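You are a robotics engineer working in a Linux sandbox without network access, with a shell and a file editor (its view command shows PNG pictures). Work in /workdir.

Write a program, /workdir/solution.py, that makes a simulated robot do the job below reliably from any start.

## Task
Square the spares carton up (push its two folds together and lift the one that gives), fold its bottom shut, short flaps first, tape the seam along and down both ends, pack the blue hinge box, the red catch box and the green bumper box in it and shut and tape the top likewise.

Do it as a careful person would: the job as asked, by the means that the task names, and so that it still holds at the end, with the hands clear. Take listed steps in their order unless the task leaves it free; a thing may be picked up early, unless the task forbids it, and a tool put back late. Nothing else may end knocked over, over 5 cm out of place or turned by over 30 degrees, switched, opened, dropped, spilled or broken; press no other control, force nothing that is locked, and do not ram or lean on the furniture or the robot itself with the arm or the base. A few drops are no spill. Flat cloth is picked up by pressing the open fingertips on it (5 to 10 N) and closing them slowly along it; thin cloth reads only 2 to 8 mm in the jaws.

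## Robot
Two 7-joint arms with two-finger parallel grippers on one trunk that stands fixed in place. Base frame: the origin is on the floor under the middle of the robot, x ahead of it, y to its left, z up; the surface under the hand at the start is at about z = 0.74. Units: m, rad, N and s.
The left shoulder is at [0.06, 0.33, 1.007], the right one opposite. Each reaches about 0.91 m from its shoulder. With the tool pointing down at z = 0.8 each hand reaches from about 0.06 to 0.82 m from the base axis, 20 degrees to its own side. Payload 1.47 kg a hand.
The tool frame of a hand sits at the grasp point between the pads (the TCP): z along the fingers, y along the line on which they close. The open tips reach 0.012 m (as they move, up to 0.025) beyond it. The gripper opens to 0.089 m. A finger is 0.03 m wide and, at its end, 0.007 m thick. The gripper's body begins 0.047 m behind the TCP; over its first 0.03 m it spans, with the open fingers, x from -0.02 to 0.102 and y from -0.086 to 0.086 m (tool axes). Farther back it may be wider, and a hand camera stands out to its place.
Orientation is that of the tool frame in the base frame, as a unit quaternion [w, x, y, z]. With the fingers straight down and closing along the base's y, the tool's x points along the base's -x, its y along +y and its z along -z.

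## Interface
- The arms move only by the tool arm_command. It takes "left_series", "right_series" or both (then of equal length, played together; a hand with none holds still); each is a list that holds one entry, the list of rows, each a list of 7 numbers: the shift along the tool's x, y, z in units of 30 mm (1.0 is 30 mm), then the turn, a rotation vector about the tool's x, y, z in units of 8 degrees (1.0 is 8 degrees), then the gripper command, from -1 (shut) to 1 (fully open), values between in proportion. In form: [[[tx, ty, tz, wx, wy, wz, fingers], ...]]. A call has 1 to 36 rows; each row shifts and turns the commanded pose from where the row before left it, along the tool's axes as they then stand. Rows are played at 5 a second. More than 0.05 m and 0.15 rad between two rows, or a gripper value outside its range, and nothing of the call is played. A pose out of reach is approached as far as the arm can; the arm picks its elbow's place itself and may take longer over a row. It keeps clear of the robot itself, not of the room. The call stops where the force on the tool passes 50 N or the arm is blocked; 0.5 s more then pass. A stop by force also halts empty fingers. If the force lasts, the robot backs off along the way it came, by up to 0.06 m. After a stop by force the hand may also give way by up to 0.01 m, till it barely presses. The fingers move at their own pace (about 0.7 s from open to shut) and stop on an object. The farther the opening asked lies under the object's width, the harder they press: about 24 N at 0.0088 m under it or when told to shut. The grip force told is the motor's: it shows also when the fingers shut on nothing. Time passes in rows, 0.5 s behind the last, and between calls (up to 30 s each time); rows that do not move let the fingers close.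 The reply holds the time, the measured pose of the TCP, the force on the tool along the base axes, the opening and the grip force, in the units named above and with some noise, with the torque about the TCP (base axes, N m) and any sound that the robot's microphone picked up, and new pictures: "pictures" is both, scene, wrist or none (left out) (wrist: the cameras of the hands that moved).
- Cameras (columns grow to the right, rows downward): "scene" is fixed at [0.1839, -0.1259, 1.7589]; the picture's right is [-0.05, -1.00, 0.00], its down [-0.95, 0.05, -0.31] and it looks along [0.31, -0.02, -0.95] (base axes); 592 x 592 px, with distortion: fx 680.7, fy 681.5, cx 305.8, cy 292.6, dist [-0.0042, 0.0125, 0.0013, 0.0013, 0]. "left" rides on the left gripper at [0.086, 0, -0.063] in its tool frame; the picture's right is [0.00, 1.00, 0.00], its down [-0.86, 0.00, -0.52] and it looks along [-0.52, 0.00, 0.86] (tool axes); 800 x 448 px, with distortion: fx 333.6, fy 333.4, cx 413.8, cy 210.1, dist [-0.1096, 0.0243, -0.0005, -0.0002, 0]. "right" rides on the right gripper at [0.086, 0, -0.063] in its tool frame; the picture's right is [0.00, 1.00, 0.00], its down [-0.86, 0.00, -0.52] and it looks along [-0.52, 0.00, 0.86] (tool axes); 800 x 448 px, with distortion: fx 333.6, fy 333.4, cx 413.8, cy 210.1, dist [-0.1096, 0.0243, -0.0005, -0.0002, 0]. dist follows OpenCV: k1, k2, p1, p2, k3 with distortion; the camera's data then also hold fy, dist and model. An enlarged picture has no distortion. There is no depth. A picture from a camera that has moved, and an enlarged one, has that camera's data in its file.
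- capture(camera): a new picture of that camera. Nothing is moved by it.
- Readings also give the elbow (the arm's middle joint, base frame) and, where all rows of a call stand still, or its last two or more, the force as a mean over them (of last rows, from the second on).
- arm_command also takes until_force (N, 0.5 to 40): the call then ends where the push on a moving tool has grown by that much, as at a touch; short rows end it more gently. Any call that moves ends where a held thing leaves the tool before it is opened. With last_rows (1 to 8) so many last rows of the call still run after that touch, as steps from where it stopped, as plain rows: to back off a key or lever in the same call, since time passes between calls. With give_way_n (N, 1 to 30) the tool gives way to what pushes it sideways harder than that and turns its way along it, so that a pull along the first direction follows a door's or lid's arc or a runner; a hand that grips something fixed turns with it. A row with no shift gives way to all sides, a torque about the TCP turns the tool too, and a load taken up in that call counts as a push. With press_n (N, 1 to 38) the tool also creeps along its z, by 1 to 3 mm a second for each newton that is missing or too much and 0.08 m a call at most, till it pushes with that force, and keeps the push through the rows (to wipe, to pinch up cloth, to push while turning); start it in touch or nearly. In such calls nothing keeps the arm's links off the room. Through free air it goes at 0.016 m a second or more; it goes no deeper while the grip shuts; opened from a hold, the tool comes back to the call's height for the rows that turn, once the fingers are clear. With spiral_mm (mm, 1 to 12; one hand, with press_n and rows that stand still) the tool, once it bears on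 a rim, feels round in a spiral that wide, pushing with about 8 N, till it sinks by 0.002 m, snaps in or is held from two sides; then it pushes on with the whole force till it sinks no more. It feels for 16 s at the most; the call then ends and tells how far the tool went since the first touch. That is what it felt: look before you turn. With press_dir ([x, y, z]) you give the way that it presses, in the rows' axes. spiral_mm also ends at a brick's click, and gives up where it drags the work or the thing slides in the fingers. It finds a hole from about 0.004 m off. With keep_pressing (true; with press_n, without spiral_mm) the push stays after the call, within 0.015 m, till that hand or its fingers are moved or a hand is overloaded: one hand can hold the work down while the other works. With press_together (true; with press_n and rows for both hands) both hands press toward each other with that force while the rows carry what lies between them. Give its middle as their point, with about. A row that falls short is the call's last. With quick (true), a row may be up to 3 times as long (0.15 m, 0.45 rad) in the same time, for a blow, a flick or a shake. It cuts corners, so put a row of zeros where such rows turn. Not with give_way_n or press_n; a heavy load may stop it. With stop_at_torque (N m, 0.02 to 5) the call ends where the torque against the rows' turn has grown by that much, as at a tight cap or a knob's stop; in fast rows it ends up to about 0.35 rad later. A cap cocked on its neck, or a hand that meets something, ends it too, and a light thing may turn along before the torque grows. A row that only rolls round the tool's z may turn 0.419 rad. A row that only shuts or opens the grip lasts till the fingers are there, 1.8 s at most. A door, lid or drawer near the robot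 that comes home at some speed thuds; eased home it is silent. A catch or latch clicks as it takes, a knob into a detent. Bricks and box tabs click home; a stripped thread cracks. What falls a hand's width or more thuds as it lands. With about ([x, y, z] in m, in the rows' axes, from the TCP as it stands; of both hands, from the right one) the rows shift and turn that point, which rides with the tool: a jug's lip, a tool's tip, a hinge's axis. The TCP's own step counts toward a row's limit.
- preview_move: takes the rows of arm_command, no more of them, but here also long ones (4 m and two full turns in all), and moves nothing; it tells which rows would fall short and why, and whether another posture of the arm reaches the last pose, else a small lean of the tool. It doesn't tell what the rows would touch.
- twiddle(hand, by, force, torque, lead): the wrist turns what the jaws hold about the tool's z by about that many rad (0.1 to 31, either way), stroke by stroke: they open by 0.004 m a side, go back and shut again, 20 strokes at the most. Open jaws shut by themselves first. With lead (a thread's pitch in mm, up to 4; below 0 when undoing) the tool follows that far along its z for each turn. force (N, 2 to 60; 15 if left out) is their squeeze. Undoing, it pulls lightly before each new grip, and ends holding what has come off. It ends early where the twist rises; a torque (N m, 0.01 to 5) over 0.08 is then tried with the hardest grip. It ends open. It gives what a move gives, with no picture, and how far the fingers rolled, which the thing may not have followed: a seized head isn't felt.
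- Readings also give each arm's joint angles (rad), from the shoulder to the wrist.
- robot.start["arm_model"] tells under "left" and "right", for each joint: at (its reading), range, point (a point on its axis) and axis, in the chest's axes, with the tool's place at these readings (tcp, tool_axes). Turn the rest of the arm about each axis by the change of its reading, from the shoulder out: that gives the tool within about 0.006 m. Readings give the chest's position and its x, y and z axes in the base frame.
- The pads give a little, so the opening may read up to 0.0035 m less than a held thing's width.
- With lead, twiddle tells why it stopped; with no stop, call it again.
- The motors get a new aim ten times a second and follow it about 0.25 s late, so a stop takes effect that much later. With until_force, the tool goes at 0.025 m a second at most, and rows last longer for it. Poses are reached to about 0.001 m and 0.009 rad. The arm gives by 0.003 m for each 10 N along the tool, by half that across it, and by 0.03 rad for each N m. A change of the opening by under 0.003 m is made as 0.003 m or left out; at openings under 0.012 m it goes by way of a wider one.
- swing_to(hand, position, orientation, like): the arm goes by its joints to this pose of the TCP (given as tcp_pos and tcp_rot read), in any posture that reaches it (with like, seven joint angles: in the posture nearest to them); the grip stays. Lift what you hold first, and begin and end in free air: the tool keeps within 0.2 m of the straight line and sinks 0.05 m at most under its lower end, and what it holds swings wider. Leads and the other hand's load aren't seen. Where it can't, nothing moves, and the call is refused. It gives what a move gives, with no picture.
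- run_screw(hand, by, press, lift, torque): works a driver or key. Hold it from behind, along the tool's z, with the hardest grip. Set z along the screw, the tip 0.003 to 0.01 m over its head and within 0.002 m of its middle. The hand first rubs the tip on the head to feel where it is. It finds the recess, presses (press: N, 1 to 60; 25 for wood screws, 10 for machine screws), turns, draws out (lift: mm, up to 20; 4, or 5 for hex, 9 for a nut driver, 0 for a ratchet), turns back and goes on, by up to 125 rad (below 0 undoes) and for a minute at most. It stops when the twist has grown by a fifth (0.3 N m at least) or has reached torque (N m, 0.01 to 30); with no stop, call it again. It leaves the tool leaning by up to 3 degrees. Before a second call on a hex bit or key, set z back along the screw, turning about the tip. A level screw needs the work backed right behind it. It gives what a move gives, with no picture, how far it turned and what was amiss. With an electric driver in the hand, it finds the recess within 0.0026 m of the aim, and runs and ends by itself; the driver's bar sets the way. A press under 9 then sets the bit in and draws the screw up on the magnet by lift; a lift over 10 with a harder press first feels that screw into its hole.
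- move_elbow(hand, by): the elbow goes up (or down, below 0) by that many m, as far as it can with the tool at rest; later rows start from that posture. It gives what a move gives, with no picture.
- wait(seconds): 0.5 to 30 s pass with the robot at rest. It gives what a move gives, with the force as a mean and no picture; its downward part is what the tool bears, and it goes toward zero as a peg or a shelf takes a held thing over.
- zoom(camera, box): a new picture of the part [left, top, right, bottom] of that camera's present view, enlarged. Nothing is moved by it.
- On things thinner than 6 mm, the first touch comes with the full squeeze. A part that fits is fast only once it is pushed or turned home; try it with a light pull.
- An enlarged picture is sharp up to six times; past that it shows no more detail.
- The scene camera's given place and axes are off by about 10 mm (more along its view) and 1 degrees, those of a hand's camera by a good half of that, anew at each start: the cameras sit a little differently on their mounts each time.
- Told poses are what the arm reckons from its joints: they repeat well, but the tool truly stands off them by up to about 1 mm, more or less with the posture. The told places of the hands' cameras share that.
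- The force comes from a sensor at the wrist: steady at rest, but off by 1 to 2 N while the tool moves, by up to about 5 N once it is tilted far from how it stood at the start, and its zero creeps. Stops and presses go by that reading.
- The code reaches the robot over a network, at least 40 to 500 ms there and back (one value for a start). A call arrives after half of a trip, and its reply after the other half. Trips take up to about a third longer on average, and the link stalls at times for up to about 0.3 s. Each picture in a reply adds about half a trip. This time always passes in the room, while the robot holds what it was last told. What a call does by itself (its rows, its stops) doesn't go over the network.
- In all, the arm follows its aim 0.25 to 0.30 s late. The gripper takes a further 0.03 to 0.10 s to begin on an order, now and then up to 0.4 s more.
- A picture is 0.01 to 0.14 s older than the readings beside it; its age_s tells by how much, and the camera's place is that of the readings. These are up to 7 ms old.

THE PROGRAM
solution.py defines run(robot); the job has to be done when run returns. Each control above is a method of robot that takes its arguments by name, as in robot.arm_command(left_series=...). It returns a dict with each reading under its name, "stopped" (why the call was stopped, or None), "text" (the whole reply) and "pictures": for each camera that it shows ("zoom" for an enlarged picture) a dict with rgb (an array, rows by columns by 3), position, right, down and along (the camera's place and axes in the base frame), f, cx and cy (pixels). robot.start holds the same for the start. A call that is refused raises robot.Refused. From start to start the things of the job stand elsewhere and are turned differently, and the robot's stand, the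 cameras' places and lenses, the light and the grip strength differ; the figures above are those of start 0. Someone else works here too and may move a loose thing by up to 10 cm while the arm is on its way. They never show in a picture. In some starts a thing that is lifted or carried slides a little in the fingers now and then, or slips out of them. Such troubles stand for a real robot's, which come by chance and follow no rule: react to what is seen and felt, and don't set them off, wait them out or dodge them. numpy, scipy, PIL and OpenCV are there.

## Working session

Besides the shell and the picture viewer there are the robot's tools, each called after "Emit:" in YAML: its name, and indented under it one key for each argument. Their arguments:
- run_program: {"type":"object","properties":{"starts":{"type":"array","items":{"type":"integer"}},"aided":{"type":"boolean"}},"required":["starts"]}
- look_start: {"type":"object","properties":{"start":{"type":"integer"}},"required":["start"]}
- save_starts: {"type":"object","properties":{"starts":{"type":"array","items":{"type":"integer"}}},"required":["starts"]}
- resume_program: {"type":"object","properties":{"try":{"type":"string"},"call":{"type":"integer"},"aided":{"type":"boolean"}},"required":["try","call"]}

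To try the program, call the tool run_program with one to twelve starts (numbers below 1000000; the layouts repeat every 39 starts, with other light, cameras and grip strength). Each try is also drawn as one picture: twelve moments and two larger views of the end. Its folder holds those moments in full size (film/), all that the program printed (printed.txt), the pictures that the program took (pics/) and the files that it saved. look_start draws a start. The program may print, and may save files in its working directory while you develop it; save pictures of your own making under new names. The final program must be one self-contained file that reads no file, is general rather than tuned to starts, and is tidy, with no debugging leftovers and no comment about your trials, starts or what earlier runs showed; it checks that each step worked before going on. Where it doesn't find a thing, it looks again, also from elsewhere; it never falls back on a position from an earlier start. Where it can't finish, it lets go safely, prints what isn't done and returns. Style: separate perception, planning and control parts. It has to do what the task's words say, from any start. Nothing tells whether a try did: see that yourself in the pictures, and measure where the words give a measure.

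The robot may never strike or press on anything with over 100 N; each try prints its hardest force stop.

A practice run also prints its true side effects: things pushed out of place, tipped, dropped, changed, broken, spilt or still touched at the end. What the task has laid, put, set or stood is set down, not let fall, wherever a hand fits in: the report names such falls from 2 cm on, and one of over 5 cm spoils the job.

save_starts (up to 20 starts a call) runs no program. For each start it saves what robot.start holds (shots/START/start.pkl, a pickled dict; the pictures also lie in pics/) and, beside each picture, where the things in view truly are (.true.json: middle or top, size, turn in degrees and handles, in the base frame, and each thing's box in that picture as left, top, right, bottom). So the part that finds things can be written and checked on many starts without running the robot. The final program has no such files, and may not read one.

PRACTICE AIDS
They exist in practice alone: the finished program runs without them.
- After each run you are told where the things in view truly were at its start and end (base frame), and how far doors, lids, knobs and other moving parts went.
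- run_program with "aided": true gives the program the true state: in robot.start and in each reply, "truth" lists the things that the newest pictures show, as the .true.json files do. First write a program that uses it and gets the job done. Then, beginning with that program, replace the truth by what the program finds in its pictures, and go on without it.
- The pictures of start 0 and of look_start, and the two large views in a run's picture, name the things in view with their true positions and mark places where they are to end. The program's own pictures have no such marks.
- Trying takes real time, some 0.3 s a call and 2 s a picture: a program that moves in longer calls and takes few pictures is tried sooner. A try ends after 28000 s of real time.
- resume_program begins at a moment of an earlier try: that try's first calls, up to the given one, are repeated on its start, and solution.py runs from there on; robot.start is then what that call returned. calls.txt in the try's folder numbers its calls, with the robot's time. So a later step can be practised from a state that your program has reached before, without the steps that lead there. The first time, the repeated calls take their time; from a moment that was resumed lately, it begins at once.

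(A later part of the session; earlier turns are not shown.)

```bash
cd /workdir; wc -l prog/*.py; ls; ls runs 2>/dev/null | tail -5
```

```text
   172 prog/dev.py
   324 prog/p0_base.py
   438 prog/p1_perception.py
   498 prog/p2_planning.py
   210 prog/p3_control.py
   642 prog/p4_job.py
  2284 total
__pycache__
exp
out
pics
prog
prog_ctx4
runs
shots
solution.py
src
start0
tools
078_start149
078_start150
078_start151
078_start152
078_start179
```

```bash
cd /workdir; cat prog/p0_base.py prog/p1_perception.py
```

```text
"""Squares a flat carton up, shuts and tapes its bottom, packs three boxes and shuts and tapes its top.

The parts of this file: geometry and the shapes of things, perception (the two hand cameras),
planning (poses and paths), control (the arms), and the job itself.
"""
import itertools
import math
import re
from contextlib import suppress
from dataclasses import dataclass, field, replace
from functools import lru_cache, partial
from math import cos, pi, radians as rad, sin

import cv2
import numpy as np
from scipy.ndimage import map_coordinates
from scipy.spatial.transform import Rotation


class Failure(Exception):
    """A step could not be done."""


# ======================================================================================
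# Geometry
# ======================================================================================

X, Y, Z = np.eye(3)
HANDS = ("left", "right")
SIDE = {"left": -1, "right": 1}  # the end or side of the carton at which each hand works
TABLE = 0.74


def norm(v):
    return float(np.linalg.norm(v))


def unit(v):
    return np.asarray(v, float) / norm(v)


def level(heading):
    """The horizontal unit vector with this heading."""
    return np.array([cos(heading), sin(heading), 0.0])


def on_table(xy, height=0.0):
    return np.array([xy[0], xy[1], TABLE + height])


def wrap(angle, period=2 * pi):
    return (angle + period / 2) % period - period / 2


def rotation(vector):
    return cv2.Rodrigues(np.asarray(vector, float))[0]


def rotation_vector(matrix):
    return Rotation.from_matrix(matrix).as_rotvec()


def frame(z, x):
    """Axes with this z, and with x as near as can be to the one given."""
    z = unit(z)
    x = unit(x - z * (x @ z))
    return np.column_stack([x, np.cross(z, x), z])


def leaning(ahead, lean, camera=None):
    """Axes of a hand that points down, its tips leading toward `ahead`; the camera trails unless told."""
    return frame(ahead * sin(lean) - Z * cos(lean), -ahead if camera is None else camera)


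@dataclass(frozen=True)
class Pose:
    """Place and axes of a TCP, and the opening of the jaws (None: as they are)."""
    p: np.ndarray
    R: np.ndarray
    gap: float = None

    def moved(self, shift):
        return replace(self, p=self.p + shift)

    def backed(self, distance):
        return self.moved(-self.R[:, 2] * distance)

    def at_height(self, z):
        return self.moved(Z * (z - self.p[2]))

    def opened(self, gap):
        return replace(self, gap=gap)

    def apply(self, points):
        """Where points that are given in its own axes are."""
        return self.p + points @ self.R.T

    def then(self, other):
        """The pose that is `other` when seen from this one."""
        return Pose(self.apply(other.p), self.R @ other.R)

    def inverse(self):
        return Pose(-self.R.T @ self.p, self.R.T)

    def is_near(self, other, distance, angle):
        return norm(self.p - other.p) < distance and norm(rotation_vector(self.R.T @ other.R)) < angle

    def nudged(self, v):
        """Shifted by v[:3] and turned by v[3:], in its own axes."""
        return self.then(Pose(v[:3], rotation(v[3:])))


# ======================================================================================
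# Shapes of the hand and of the things
# ======================================================================================

OPEN, SHUT = 0.0887, 0.0
FINGER_HALF_WIDTH = 0.0155
FINGER_THICKNESS = 0.0075
CAMERA_PLACE = np.array([0.086, 0.0, -0.063])
CAMERA_PITCH = rad(31)
# Points on the knuckles, the camera and the hand's body, in the tool's axes.
HAND_OUTLINE = np.array([(x, side * half_width, -behind) for side in (-1, 0, 1) for x, half_width, behind in (
    (0.0, 0.078, 0.05), (0.106, 0.012, 0.085), (-0.02, 0.03, 0.047), (-0.055, 0.03, 0.08), (-0.055, 0.03, 0.115),
    (-0.04, 0.051, 0.15), (0.04, 0.051, 0.15))])


def tip_reach(gap):
    """How far the fingertips stand beyond the TCP; they swing on links as the jaws open."""
    return math.sqrt(0.055 ** 2 - (gap / 2 - 0.0082) ** 2) - 0.030


def fingertips_at(point, axes, gap, x=0.0, y=0.0):
    """The pose that puts the spot (x, y) of the plane of the fingertips at `point`."""
    return Pose(point - axes @ [x, y, tip_reach(gap)], axes, gap)


@dataclass(frozen=True)
class Block:
    """A cuboid: its middle, its axes as columns and its half sizes. With no height it is a disc."""
    middle: np.ndarray
    axes: np.ndarray
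    half: np.ndarray

    def points(self, shares, inset=0.0):
        """The points of a grid through the block; `shares` runs from -1 to 1 along each of its axes."""
        grid = np.array(list(itertools.product(*shares))) * np.maximum(self.half - inset, 0)
        return self.middle + grid @ self.axes.T

    def corners(self):
        return self.points([(-1, 1)] * 3)


@dataclass(frozen=True)
class TableEdges:
    """The x of the table's near edge and the y of its left edge."""
    near: float
    left: float

    def margin(self, xy):
        return min(xy[0] - self.near, self.left - xy[1])


CARD = 0.0035
LENGTH, WIDTH = 0.200, 0.140  # inside the carton
LONG_WALL, SHORT_WALL = 0.101, 0.0935  # heights, from crease to crease
FLAP = 0.071
FLAP_INSET = 0.003
FLAT_CORNER = rad(2)
FLAT_SIZE = (LENGTH + WIDTH, LONG_WALL + 2 * FLAP, 2 * CARD)
LYING, BOTTOM_UP, UPRIGHT = "lying", "bottom up", "upright"
LONG_FLAPS, SHORT_FLAPS = {"left": 0, "right": 2}, {"left": 3, "right": 1}  # the walls, by the hand that folds them


@dataclass(frozen=True)
class Carton:
    """The carton. `xy` is its axis when it stands, and the middle of its lowest wall when it lies.

    `corner` is the angle at its folds (near 0: flat). `flaps` holds the angles (0: open, pi/2: shut)
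    of the four flaps at its upper end, or the end left of `heading` when it lies, then of the other four.
    """
    stance: str
    xy: np.ndarray
    heading: float
    corner: float = pi / 2
    flaps: np.ndarray = field(default_factory=lambda: np.zeros(8))

    @property
    def along(self):
        return level(self.heading)

    @property
    def across(self):
        return level(self.heading + pi / 2)

    @property
    def middle(self):
        if self.stance == LYING:
            slant = self.along * cos(self.corner) + Z * sin(self.corner)
            return on_table(self.xy, CARD) + slant * WIDTH / 2
        return on_table(self.xy, LONG_WALL / 2 + (FLAP if self.stance == BOTTOM_UP else CARD / 2))

    @property
    def top(self):
        """The middle of the upper face of the standing carton, once that is shut."""
        return self.middle + Z * (LONG_WALL + CARD) / 2

    def parameters(self):
        return np.r_[self.xy, self.heading, self.corner, self.flaps]

    def with_parameters(self, v):
        return replace(self, xy=v[:2], heading=v[2], corner=v[3], flaps=v[4:])

    def with_flap(self, i, angle):
        return replace(self, flaps=np.where(np.arange(8) == i, angle, self.flaps))

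    def is_at(self, place, distance, angle):
        return (self.stance == place.stance and norm(self.xy - place.xy) < distance
                and abs(wrap(self.heading - place.heading)) < angle)

    def walls(self):
        """The four walls, with axes that run round the carton, outward and toward its upper end."""
        along = self.along
        inward, axis = (Z, self.across) if self.stance == LYING else (self.across, Z)
        slant = along * cos(self.corner) + inward * sin(self.corner)
        end = along * sin(self.corner) - inward * cos(self.corner)
        return [Block(self.middle + offset + outward * CARD / 2, np.column_stack([run, outward, axis]),
                      np.array([length, CARD, height]) / 2)
                for offset, run, outward, length, height in ((-slant * WIDTH / 2, along, -inward, LENGTH, LONG_WALL),
                                                             (along * LENGTH / 2, slant, end, WIDTH, SHORT_WALL),
                                                             (slant * WIDTH / 2, along, inward, LENGTH, LONG_WALL),
                                                             (-along * LENGTH / 2, slant, -end, WIDTH, SHORT_WALL))]

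    def blocks(self):
        walls = self.walls()
        return walls + [flap_of(wall, angle, end) for end, angles in ((1, self.flaps[:4]), (-1, self.flaps[4:]))
                        for wall, angle in zip(walls, angles)]


def flap_of(wall, angle, end=1):
    """The flap at one end of a wall, with axes along its crease, out of its face and toward its free edge."""
    run, outward, axis = wall.axes.T
    way, face = end * axis * cos(angle) - outward * sin(angle), outward * cos(angle) + end * axis * sin(angle)
    return Block(wall.middle + end * axis * wall.half[2] + way * FLAP / 2, np.column_stack([run, face, way]),
                 np.array([wall.half[0] - FLAP_INSET, CARD / 2, FLAP / 2]))


BOX_SIZES = {"blue": (0.095, 0.052, 0.036), "red": (0.075, 0.048, 0.038), "green": (0.060, 0.040, 0.028)}


@dataclass(frozen=True)
class Box:
    """A box on the table; `size` is its length (along `heading`), width and height as it lies."""
    colour: str
    xy: np.ndarray
    heading: float
    size: tuple

    def parameters(self):
        return np.r_[self.xy, self.heading]

    def with_parameters(self, v):
        return replace(self, xy=v[:2], heading=v[2])

    def is_at(self, place, distance, angle):
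        return (self.size == place.size and norm(self.xy - place.xy) < distance
                and abs(wrap(self.heading - place.heading, pi)) < angle)

    def blocks(self):
        return [Block(on_table(self.xy, self.size[2] / 2), rotation(Z * self.heading), np.array(self.size) / 2)]


# The tape gun's own axes: x from the handle to the nose, z along the roller, origin in its middle.
GUN_ROLLER = np.array([0.1415, -0.0505, 0.0])
GUN_GRIP = np.array([-0.058, -0.017, 0.003])
GUN_HANDLE_WIDTH = 0.022
ROLLER_RADIUS = 0.012
GUN_CORE = Block(np.array([0.0363, 0.010, 0.0264]), np.eye(3), np.array([0.0373, 0.0373, 0.0]))
GUN_HANDLE = Block(np.array([-0.0885, -0.017, 0.0]), np.eye(3), np.array([0.063, 0.0107, 0.0114]))
# On its other side a plate leaves only this of the handle to be seen, and a rim of the core.
GUN_BARE_HANDLE = Block(np.array([-0.096, -0.017, 0.0]), np.eye(3), np.array([0.0555, 0.0107, 0.0114]))
GUN_CORE_RIM = Block(np.array([0.037, 0.032, -0.0264]), np.eye(3), np.array([0.018, 0.004, 0.0]))
RIGHT_WAY_UP, ON_EDGE, UPSIDE_DOWN = "right way up", "on edge", "upside down"
# How it rests on the table: the height of its middle, its pitch and its roll.
GUN_RESTS = {RIGHT_WAY_UP: (0.029, 0.0, 0.0), ON_EDGE: (0.046, rad(-7), pi / 2), UPSIDE_DOWN: (0.029, 0.0, pi)}


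@dataclass(frozen=True)
class Gun:
    """The tape gun, at `pose` nudged by `nudge`. Its blocks are its red parts: the roll's core and the handle."""
    pose: Pose
    stance: str = RIGHT_WAY_UP
    nudge: np.ndarray = field(default_factory=lambda: np.zeros(6))

    @staticmethod
    def lying(xy, heading, stance=RIGHT_WAY_UP):
        height, pitch, roll = GUN_RESTS[stance]
        return Gun(Pose(on_table(xy, height), rotation(Z * heading) @ rotation(Y * pitch) @ rotation(X * roll)), stance)

    @property
    def place(self):
        return self.pose.nudged(self.nudge)

    @property
    def xy(self):
        return self.place.p[:2]

    @property
    def heading(self):
        return math.atan2(*self.place.R[1::-1, 0])

    def is_at(self, other, distance, angle):
        return self.place.is_near(other.place, distance, angle)

    def parameters(self):
        return self.nudge

    def with_parameters(self, v):
        return replace(self, nudge=v)

    def blocks(self):
        place = self.place
        parts = [GUN_CORE, GUN_HANDLE] if self.stance == RIGHT_WAY_UP else [GUN_BARE_HANDLE]
        return [Block(place.apply(part.middle), place.R, part.half) for part in parts]


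# ======================================================================================
# Perception: pictures
# ======================================================================================

# A colour's hue, how far that may stray, and its least strength, in the plane of
# log(red / green) and log(blue / green) that has the table's grey as its origin.
TINTS = {"card": (rad(-62), rad(19), 0.18), "red": (rad(-14), rad(24), 0.45),
         "blue": (rad(146), rad(32), 0.33), "green": (rad(-152), rad(32), 0.28)}


@dataclass
class Camera:
    """What is learnt about a hand's camera: how it sees grey, and how it truly sits on its mount."""
    grey: np.ndarray = None
    mount: np.ndarray = field(default_factory=lambda: np.zeros(6))


class View:
    """One picture from a hand's camera, taken with the TCP at `tool`."""

    def __init__(self, picture, camera, tool):
        self.picture, self.camera, self.tool = picture, camera, tool
        self.told = Pose(np.array(picture["position"]),
                         np.column_stack([picture["right"], picture["down"], picture["along"]]))
        self.lens = np.array([[picture["f"], 0, picture["cx"]], [0, picture["fy"], picture["cy"]], [0, 0, 1]])
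        self.distortion = np.array(picture["dist"])
        red, green, blue = cv2.split(np.log(cv2.GaussianBlur(picture["rgb"].astype(np.float32), (0, 0), 0.8) + 8))
        self.image = cv2.merge([red - green, blue - green, green])
        self.clear = self._beside_fingers()
        if camera.grey is None:
            camera.grey = self._table_grey()
        self.image[..., :2] -= camera.grey
        self._masks = {}

    def _beside_fingers(self):
        """1 where the hand's own fingers are not in the way."""
        clear = np.ones(self.image.shape[:2], np.float32)
        inner, tip = self.tool.gap / 2, tip_reach(self.tool.gap)
        for side in (-1, 1):
            corners = np.array([(x * FINGER_HALF_WIDTH, side * (inner + y), z) for x in (-1, 1)
                                for y, z in ((0, tip), (0.008, tip), (0, -0.04), (0.03, -0.04))])
            pixels = self.project(self.tool.apply(corners))
            cv2.fillConvexPoly(clear, cv2.convexHull(pixels.astype(np.int32)), 0)
        clear[-25:] = 0
        size = 25 if self.camera.mount.any() else 65
        return cv2.erode(clear, cv2.getStructuringElement(cv2.MORPH_ELLIPSE, (size, size)))

    def _table_grey(self):
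        ground = np.array([on_table(xy) for xy in grid((0.36, 0.74), (-0.6, 0.34), 0.01)])
        pixels = self.project(ground)
        tints = self.sample(self.image, pixels[self.sample(self.clear, pixels) == 1])[:, :2]
        return np.median(tints[np.linalg.norm(tints - [0, -0.06], axis=1) < 0.2], axis=0)

    @property
    def eye(self):
        return self.told.nudged(self.camera.mount)

    def project(self, points, eye=None):
        """The pixels at which points appear; those far outside the picture are only told to be outside."""
        eye = eye or self.eye
        local = (points - eye.p) @ eye.R
        x, y = np.moveaxis(np.clip(local[..., :2] / np.maximum(local[..., 2:], 1e-3), -1.6, 1.6), -1, 0)
< truncated lines 389-496 >
...in `reach` pixels lies, and how clear it is (0 to 1)."""
        steps = np.arange(-reach - 2, reach + 3)
        pixels = self.pixels[:, None] + self.normals[:, None] * steps[:, None]
        profile = self.view.sample(self.view.image, pixels, outside=np.nan)
        slope = np.nan_to_num(profile[:, 2:] - profile[:, :-2]) / 2
        strength = np.maximum(-slope[..., :2] @ level(TINTS[colour][0])[:2], 0)
        # Card also stands out against card, by its shade; the other things are darker than the table.
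        strength += 0.6 * (abs(slope[..., 2]) if colour == "card" else np.maximum(slope[..., 2], 0))
        before, here, after = strength[:, :-2], strength[:, 1:-1], strength[:, 2:]
        clearness = np.minimum(here / CLEAR_EDGE, 1) * ((here >= before) & (here > after))
        best = np.arange(len(here)), (clearness * here ** 0.3 / (1 + (steps[2:-2] / reach) ** 2)).argmax(1)
        between = (after - before)[best] / (2 * np.maximum(2 * here - before - after, 1e-6)[best])
        return steps[2:-2][best[1]] + np.clip(between, -0.5, 0.5), clearness[best]

    def support(self, colour):
        """For each point, how well the picture bears it out (0 to 1)."""
        offsets, clearness = self.search(colour, 3)
        return clearness ** 2 * np.exp(-(offsets / 2.0) ** 2)


@lru_cache(None)
def edge_table(half):
    return [np.array(column) for column in zip(*edges_of(half))]


def fit(views, thing, colour, spread, reaches=(12, 8, 5, 3, 3), cameras=()):
    """Moves `thing` onto its edges in the views; `spread` tells how far each of its parameters may be off.

    The mounts of the given cameras are corrected along with it.
    Returns the thing, and the share of its contour that the views bear out.
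    """
    count = len(spread)
    start = np.concatenate([thing.parameters()] + [np.zeros(6) for _ in cameras])
    spread = np.concatenate([spread] + [MOUNT_SPREAD for _ in cameras])
    values = np.concatenate([thing.parameters()] + [camera.mount for camera in cameras])

    def blocks_at(v):
        for i, camera in enumerate(cameras):
            camera.mount = v[count + 6 * i:count + 6 * i + 6]
        return thing.with_parameters(v[:count]).blocks()

    def shifts(v):
        blocks = blocks_at(v)
        return np.concatenate([((c.view.project(c.points(blocks)) - c.pixels) * c.normals).sum(1) for c in contours])

    for reach in reaches:
        contours = [Contour(view, blocks_at(values)) for view in views]
        offsets, clearness = map(np.concatenate, zip(*(contour.search(colour, reach) for contour in contours)))
        jacobian = np.column_stack([shifts(values + step) for step in np.diag(spread * 0.001)]) / 0.001
        step = np.zeros(len(values))
        for _ in range(8):
            weights = 0.1 * clearness ** 2 / (1 + ((offsets - jacobian @ step) / (0.3 * reach)) ** 2) ** 2
            step = np.linalg.solve(jacobian.T @ (jacobian * weights[:, None]) + np.eye(len(values)),
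                                   jacobian.T @ (weights * offsets) - (values - start) / spread)
        values = values + step * spread
    support = np.concatenate([Contour(view, blocks_at(values)).support(colour) for view in views])
    return thing.with_parameters(values[:count]), support.sum() / max(len(support), 30)


MOUNT_SPREAD = np.array([0.008, 0.008, 0.02, 0.014, 0.014, 0.014])


def best_placement(views, colour, points, pivot, spots, turns):
    """The spot for `pivot`, and the turn about it, that put the most of `points` on this colour; and that share."""
    shifts = np.c_[spots - pivot[:2], np.zeros(len(spots))][:, None]
    shares = np.array([np.mean([view.shows(colour, pivot + (points - pivot) @ rotation(Z * turn).T + shifts).mean(1)
                                for view in views], axis=0) for turn in turns])
    turn, spot = np.unravel_index(shares.argmax(), shares.shape)
    return spots[spot], turns[turn], shares.max()


# ======================================================================================
# Perception: the things
# ======================================================================================

SURE, CERTAIN = 0.55, 0.68  # a fit that the views bear out this well is trusted; no better one is sought
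TABLE_SPOTS = grid((0.2, 0.9), (-0.5, 0.4), 0.016)


def best_of(fits):
    return max(fits, key=lambda found: found[1], default=(None, 0.0))


def table_reach(views, outward, distances, span):
    """The first of the distances toward `outward` at which an edge runs along most of the span; else the last."""
    points = on_table([0, 0]) + np.outer(distances, outward)[:, None] + np.outer(span, abs(np.cross(Z, outward)))
    changes = []
    for view in views:
        inner, outer = (view.project(points + outward * shift) for shift in (-0.005, 0.005))
        bare = (view.shows("card", points - outward * 0.008) == 0) & (view.sample(view.clear, outer) == 1)
        change = np.linalg.norm(view.sample(view.image, outer) - view.sample(view.image, inner), axis=-1)
        changes.append(np.where(bare, change, np.nan))
    rows = [row[~np.isnan(row)] for row in np.hstack(changes)]
    strengths = np.array([np.percentile(row, 35) if len(row) > 15 else 0.0 for row in rows])
    return distances[np.argmax(np.r_[strengths[:-1] > np.clip(0.6 * strengths.max(), 0.035, 0.07), True])]


def find_table_edges(views):
    return TableEdges(-table_reach(views, -X, np.arange(-0.38, -0.22, 0.004), np.arange(-0.4, 0.27, 0.01)),
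                      table_reach(views, Y, np.arange(0.24, 0.45, 0.004), np.arange(0.38, 0.8, 0.01)))


def place_carton(views, guess, spots, turns):
    """The guessed carton at the place where its colour is seen, and how much of it has that colour there."""
    points = np.vstack([block.points([(-1, -0.33, 0.33, 1), (0,), (-1, 1)], inset=0.01) for block in guess.blocks()])
    xy, turn, share = best_placement(views, "card", points, on_table(guess.xy), spots, turns)
    return replace(guess, xy=xy, heading=guess.heading + turn), share


def spot_flat_carton(views):
    """Roughly where the flat carton lies, but not which way round."""
    return place_carton(views, Carton(LYING, np.zeros(2), 0.0, FLAT_CORNER), TABLE_SPOTS, np.radians(np.arange(0, 180, 6)))


def find_flat_carton(views, cameras):
    """The flat carton, whose slots tell which way round it lies. The cameras are calibrated on it."""
    found, _ = spot_flat_carton(views)
    turned = replace(found, xy=2 * found.middle[:2] - found.xy, heading=found.heading - pi)

    def calibrate(carton):
        return fit(views, carton, "card", np.r_[0.02, 0.02, 0.2, np.full(9, 0.002)], (30, 20, 14, 9, 6, 4, 3, 3), cameras)
    return calibrate(best_of(map(calibrate, (found, turned)))[0])


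def fit_carton(views, guess, reaches=(12, 8, 5, 3, 3)):
    """The carton as it is near the guess, its upper flaps at whatever angles they have."""
    lying = guess.stance == LYING
    spread = np.r_[0.02, 0.02, 0.2, 0.2 if lying else 0.06, np.full(4, 0.03 if lying else 0.15), np.full(4, 0.03)]
    carton, _ = fit(views, guess, "card", spread, reaches)
    for i in () if lying else (0, 2, 1, 3):
        carton = max((carton.with_flap(i, angle) for angle in np.radians(np.arange(-72, 106, 3))),
                     key=lambda trial: flap_support(views, trial, i) - 8 * abs(trial.flaps[i] - guess.flaps[i]))
    return fit(views, carton, "card", spread, (5, 3, 3))


def flap_support(views, carton, i):
    blocks = carton.blocks()
    face = blocks[4 + i].points([np.linspace(-1, 1, 7), (0,), (0, 1)], inset=0.004)
    return sum((Contour(view, blocks, [4 + i]).support("card") - 0.4).sum() - 4 * (view.shows("card", face) == 0).sum()
               for view in views)


def find_carton(views, guesses):
    """The carton, which should be like the first guess but may be like another, and may have moved."""
    first = guesses[0]
    if first.stance == LYING:
        guesses = guesses + [replace(first, corner=rad(corner)) for corner in (2, 25, 45, 65, 85)]
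    else:
        guesses = guesses + [first.with_flap(0, rad(50)).with_flap(2, rad(50))]
    found = fit_carton(views, first)
    for guess in guesses + [None, None]:
        if found[1] > CERTAIN:
            break
        if guess:
            guess, _ = place_carton(views, guess, guess.xy + grid((-0.27, 0.27), (-0.27, 0.27), 0.015),
                                    np.radians(np.arange(-42, 43, 7)))
        found = best_of([found, fit_carton(views, guess or found[0], (30, 20, 14, 9, 6, 4, 3))])
    return found


def tape_contrast(view, points, aside):
    """By how much the picture is more orange on both sides of the points than farther out; 0 where they are hidden."""
    contrasts = []
    for way in (-aside, aside):
        near, far = (view.project(points + way * offset) for offset in (0.01, 0.042))
        redder, bluer, _ = (view.sample(view.image, near) - view.sample(view.image, far)).T
        shown = (view.sample(view.clear, near) == 1) & (view.sample(view.clear, far) == 1)
        contrasts.append(shown * (redder + 0.5 * np.maximum(-bluer, 0)))
    return np.min(contrasts, axis=0)


def find_tape(views, carton):
    """For the seam and for each end wall below it, the length that does not show tape on both its sides."""
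    step = 0.002
    stretches = [(Z, carton.top + np.outer(np.arange(-0.09, 0.091, step), carton.along))]
    stretches += [(outward, carton.top + outward * (LENGTH / 2 + CARD) - np.outer(np.arange(0.008, 0.041, step), Z))
                  for outward in (-carton.along, carton.along)]
    contrasts = [np.max([tape_contrast(view, points, carton.across) * (unit(view.eye.p - points[0]) @ outward > 0.25)
                         for view in views], axis=0) for outward, points in stretches]
    return [step * np.sum(contrast < 0.2) for contrast in contrasts]


def overlap(view, hull, box):
    """The share of a patch that lies within the box's outline, and the share of the outline that it fills."""
    outline = cv2.convexHull(view.project(box.blocks()[0].corners()).astype(np.float32))
    common, _ = cv2.intersectConvexConvex(hull, outline)
    return common / cv2.contourArea(hull), common / cv2.contourArea(outline)


def fit_box(view, guess):
    return fit([view], guess, guess.colour, np.array([0.01, 0.01, 0.3]), (20, 12, 8, 5, 3, 3))


def fit_box_to_patch(view, hull, colour, size):
    """The box that a patch belongs to; from above, its label leaves only a band of its colour."""
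    middle = view.point_at(centroid(hull), size[2] / 2)[:2]
    guesses = [Box(colour, middle + level(heading + pi / 2)[:2] * size[1] * aside, heading, size)
               for heading in np.radians(np.arange(0, 180, 12)) for aside in (-0.28, 0.0, 0.28)]
    fits = []
    for guess in sorted(guesses, key=lambda guess: -np.prod(overlap(view, hull, guess)))[:6]:
        box, support = fit_box(view, guess)
        within, filled = overlap(view, hull, box)
        fits.append((box, support * within * min(1.0, 0.4 + filled) * (1.0 if size == BOX_SIZES[colour] else 0.7)))
    return best_of(fits)


def find_box(views, colour, passed_over):
    """The box of this colour on the table, whichever face it lies on, outside some circles (middle, radius)."""
    length, width, height = BOX_SIZES[colour]
    patches = [(view, hull, view.point_at(centroid(hull), height / 2)[:2]) for view in views for hull in view.patches(colour)]
    return best_of(fit_box_to_patch(view, hull, colour, size) for view, hull, xy in patches
                   if 0.15 < xy[0] < 1.05 and -0.8 < xy[1] < 0.55
                   and all(norm(xy - middle) > radius for middle, radius in passed_over)
                   for size in ((length, width, height), (length, height, width), (width, height, length)))


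def find_box_again(view, box):
    """The box as it lies now, if that is about where it did; glare may wash out a part of its colour."""
    seen, support = fit_box(view, box)
    return seen, support if seen.is_at(box, 0.008, rad(10)) else 0.0


def shows_inside(views, carton, colour):
    """Whether a box of this colour is seen inside the open carton; its label leaves only a band of the colour."""
    step = 0.003
    spots = grid((step - LENGTH / 2, LENGTH / 2), (step - WIDTH / 2, WIDTH / 2), step)
    points = on_table(carton.xy, 0.04) + spots @ [carton.along, carton.across]
    counts = [((view.shows(colour, points) == 1) & ~hidden(points, -1, carton.walls(), view.eye.p)).sum() for view in views]
    return max(counts) * step ** 2 > 0.04 * BOX_SIZES[colour][0] * BOX_SIZES[colour][1]


def stance_likeness(view, gun):
    """How well the top of the gun's roll suits its stance (0 to 1): there one sees the core, the tape or the plate."""
    hub = gun.place.apply(GUN_CORE.middle * [1, 0.5, 0]) + np.outer([-0.015, 0.0, 0.015], level(gun.heading))
    if gun.stance == ON_EDGE:
        return 0.8 * view.shows("card", hub + Z * 0.0525).mean()
    return 1.0 if gun.stance == RIGHT_WAY_UP else 1 - view.shows("red", hub + Z * 0.028).mean()


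def find_gun(views):
    """The gun on the table, however it lies. Each red patch is tried as the part that marks a stance."""
    handle = GUN_BARE_HANDLE.points([np.linspace(-1, 1, 10), (0,), (0,)], inset=0.004)
    marks = {RIGHT_WAY_UP: GUN_CORE.middle + [level(a) * 0.03 for a in np.arange(0, 2 * pi, pi / 5)], ON_EDGE: handle,
             UPSIDE_DOWN: GUN_CORE_RIM.points([np.linspace(-1, 1, 5), (-1, 1), (0,)])}
    fits = []
    for view, stance, half_turn in itertools.product(views, marks, (0, 180)):
        place = Gun.lying(np.zeros(2), 0.0, stance).place
        pivot, points = place.apply(marks[stance].mean(0)), place.apply(np.vstack([marks[stance], handle]))
        spots = np.array([view.point_at(centroid(hull), pivot[2] - TABLE)[:2] for hull in view.patches("red")])
        if len(spots):
            xy, turn, share = best_placement([view], "red", points, pivot, spots, np.radians(half_turn + np.arange(180)))
            guess = Gun.lying(xy - (rotation(Z * turn) @ pivot)[:2], turn, stance)
            upward = abs(place.R[2]) > 0.9  # it may shift along the table and turn on it
            gun, support = fit([view], guess, "red", np.r_[np.where(upward, 1e-4, 0.01), np.where(upward, 0.1, 1e-4)],
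                               (8, 5, 3, 3))
            fits.append((gun, support * share * stance_likeness(view, gun)))
    return best_of(fits)


def find_gun_hold(view, hold):
    """Where the hand is in the axes of the gun that it holds about as `hold` says."""
    spread = np.array([0.01, 0.002, 0.01, 0.03, 0.2, 0.03])
    guesses = [Pose(hold.p + X * slide, rotation(Y * rad(turn)) @ hold.R) for slide in (0, -0.015, 0.015) for turn in (0, -6)]
    gun, support = best_of(fit([view], Gun(view.tool.then(guess.inverse())), "red", spread, (40, 25, 15, 8, 5, 3, 3))
                           for guess in guesses)
    gun = gun.with_parameters(gun.nudge * [1, 0, 1, 0, 1, 0])  # it can only slide and turn in the plane of the jaws
    return gun.place.inverse().then(view.tool), support
```

```bash
cd /workdir; sed -n 60,178p prog/p1_perception.py
```

```text
    def project(self, points, eye=None):
        """The pixels at which points appear; those far outside the picture are only told to be outside."""
        eye = eye or self.eye
        local = (points - eye.p) @ eye.R
        x, y = np.moveaxis(np.clip(local[..., :2] / np.maximum(local[..., 2:], 1e-3), -1.6, 1.6), -1, 0)
        k1, k2, p1, p2, k3 = self.distortion
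        r = x * x + y * y
        scale = 1 + r * (k1 + r * (k2 + r * k3))
        bent = np.stack([x * scale + 2 * p1 * x * y + p2 * (r + 2 * x * x),
                         y * scale + 2 * p2 * x * y + p1 * (r + 2 * y * y)], -1)
        return bent * np.diag(self.lens)[:2] + self.lens[:2, 2]

    def point_at(self, pixel, height):
        """The point that is seen at a pixel, if it lies `height` above the table."""
        x, y = cv2.undistortPoints(np.array([[pixel]], float), self.lens, self.distortion).ravel()
        eye = self.eye
        ray = eye.R @ [x, y, 1]
        return eye.p + ray * (TABLE + height - eye.p[2]) / min(ray[2], -1e-3)

    @staticmethod
    def sample(image, pixels, outside=0.0):
        columns, rows = np.moveaxis(pixels, -1, 0)
        layers = [map_coordinates(layer, [rows, columns], order=1, cval=outside) for layer in cv2.split(image)]
        return layers[0] if len(layers) == 1 else np.stack(layers, -1)

    def mask(self, colour):
        """1 where the picture has this colour, 0 where it has not, 0.5 where a finger hides it."""
        if colour not in self._masks:
            hue, stray, least = TINTS[colour]
            a, b = cv2.split(cv2.GaussianBlur(self.image, (0, 0), 0.8))[:2]
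            has = (abs(wrap(np.arctan2(b, a) - hue)) < stray) & (np.hypot(a, b) > least)
            self._masks[colour] = np.where(self.clear > 0, has, 0.5).astype(np.float32)
        return self._masks[colour]

    def shows(self, colour, points):
        return self.sample(self.mask(colour), self.project(points), outside=0.5)

    def patches(self, colour):
        """The convex outlines of the patches of this colour."""
        joined = cv2.morphologyEx((self.mask(colour) == 1).astype(np.uint8), cv2.MORPH_CLOSE, np.ones((5, 5), np.uint8))
        contours, _ = cv2.findContours(joined, cv2.RETR_EXTERNAL, cv2.CHAIN_APPROX_SIMPLE)
        hulls = [cv2.convexHull(contour).astype(np.float32) for contour in contours]
        return [hull for hull in hulls if cv2.contourArea(hull) > 100]


def grid(xs, ys, step):
    return np.array(list(itertools.product(np.arange(xs[0], xs[1] + 1e-9, step), np.arange(ys[0], ys[1] + 1e-9, step))))


def centroid(hull):
    moments = cv2.moments(hull)
    return np.array([moments["m10"], moments["m01"]]) / moments["m00"]


# ======================================================================================
# Perception: fitting a shape to the edges in pictures
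# ======================================================================================

EDGE_STEP = 0.005
CLEAR_EDGE = 0.05  # the change of colour from pixel to pixel that counts as an edge


@lru_cache(None)
def edges_of(half):
    """Points on a block's edges in its own axes, the way each edge runs, and the two faces that meet there."""
    if half[2] == 0:
        angles = np.arange(0, 2 * pi, 0.5 * EDGE_STEP / half[0])
        return [(level(a) * half[0], level(a + pi / 2), np.zeros(3)) for a in angles]
    return [(faces * half + run * place, run, faces)
            for run, length in zip(np.eye(3), half) if length > CARD / 2
            for faces in np.array(list(itertools.product((-1, 0, 1), repeat=3))) if np.all(abs(faces) == 1 - run)
            for place in np.linspace(-length, length, 4 + int(2 * length / EDGE_STEP))[1:-1]]


def hidden(points, owners, blocks, eye):
    """Which points a block other than their own hides from `eye`."""
    behind = np.zeros(len(points), bool)
    for i, block in enumerate(blocks):
        if block.half[2] > 0:
            start, way = (points - block.middle) @ block.axes, (eye - points) @ block.axes + 1e-9
            crossings = (np.array([-1, 1])[:, None, None] * (block.half + 0.0004) - start) / way
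            enter, leave = crossings.min(0).max(1), crossings.max(0).min(1)
            behind |= (enter < leave) & (leave > 0) & (owners != i)
    return behind


class Contour:
    """The points on the blocks' edges that stand out against what lies behind them in a view."""

    def __init__(self, view, blocks, only=None):
        self.view = view
        eye, parts = view.eye.p, []
        for i in range(len(blocks)) if only is None else only:
            local, run, faces = edge_table(tuple(blocks[i].half))
            facing = (faces * ((eye - blocks[i].middle) @ blocks[i].axes) > blocks[i].half) & (faces != 0)
            keep = (facing.sum(1) == 1) | ~faces.any(1)
            parts.append((np.full(keep.sum(), i), local[keep], run[keep]))
        self.owners, self.local, run = map(np.concatenate, zip(*parts))
        points = self.points(blocks)
        pixels = view.project(points)
        along = view.project(self.points(blocks, run * 0.001)) - pixels
        outward = view.project(self.points(blocks, self.local * 0.02)) - pixels
        normals = along[:, ::-1] * [1, -1] / (np.linalg.norm(along, axis=1, keepdims=True) + 1e-9)
        normals *= np.sign((normals * outward).sum(1, keepdims=True))
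        keep = (view.sample(view.clear, pixels) == 1) & ~hidden(points, self.owners, blocks, eye)
        self.owners, self.local, self.pixels, self.normals = (a[keep] for a in (self.owners, self.local, pixels, normals))

    def points(self, blocks, shift=0.0):
        middles, axes = np.array([b.middle for b in blocks]), np.array([b.axes for b in blocks])
        return middles[self.owners] + np.einsum("nij,nj->ni", axes[self.owners], self.local + shift)

    def search(self, colour, reach):
        """For each point, how far out the likeliest edge within `reach` pixels lies, and how clear it is (0 to 1)."""
        steps = np.arange(-reach - 2, reach + 3)
        pixels = self.pixels[:, None] + self.normals[:, None] * steps[:, None]
        profile = self.view.sample(self.view.image, pixels, outside=np.nan)
        slope = np.nan_to_num(profile[:, 2:] - profile[:, :-2]) / 2
        strength = np.maximum(-slope[..., :2] @ level(TINTS[colour][0])[:2], 0)
        # Card also stands out against card, by its shade; the other things are darker than the table.
```

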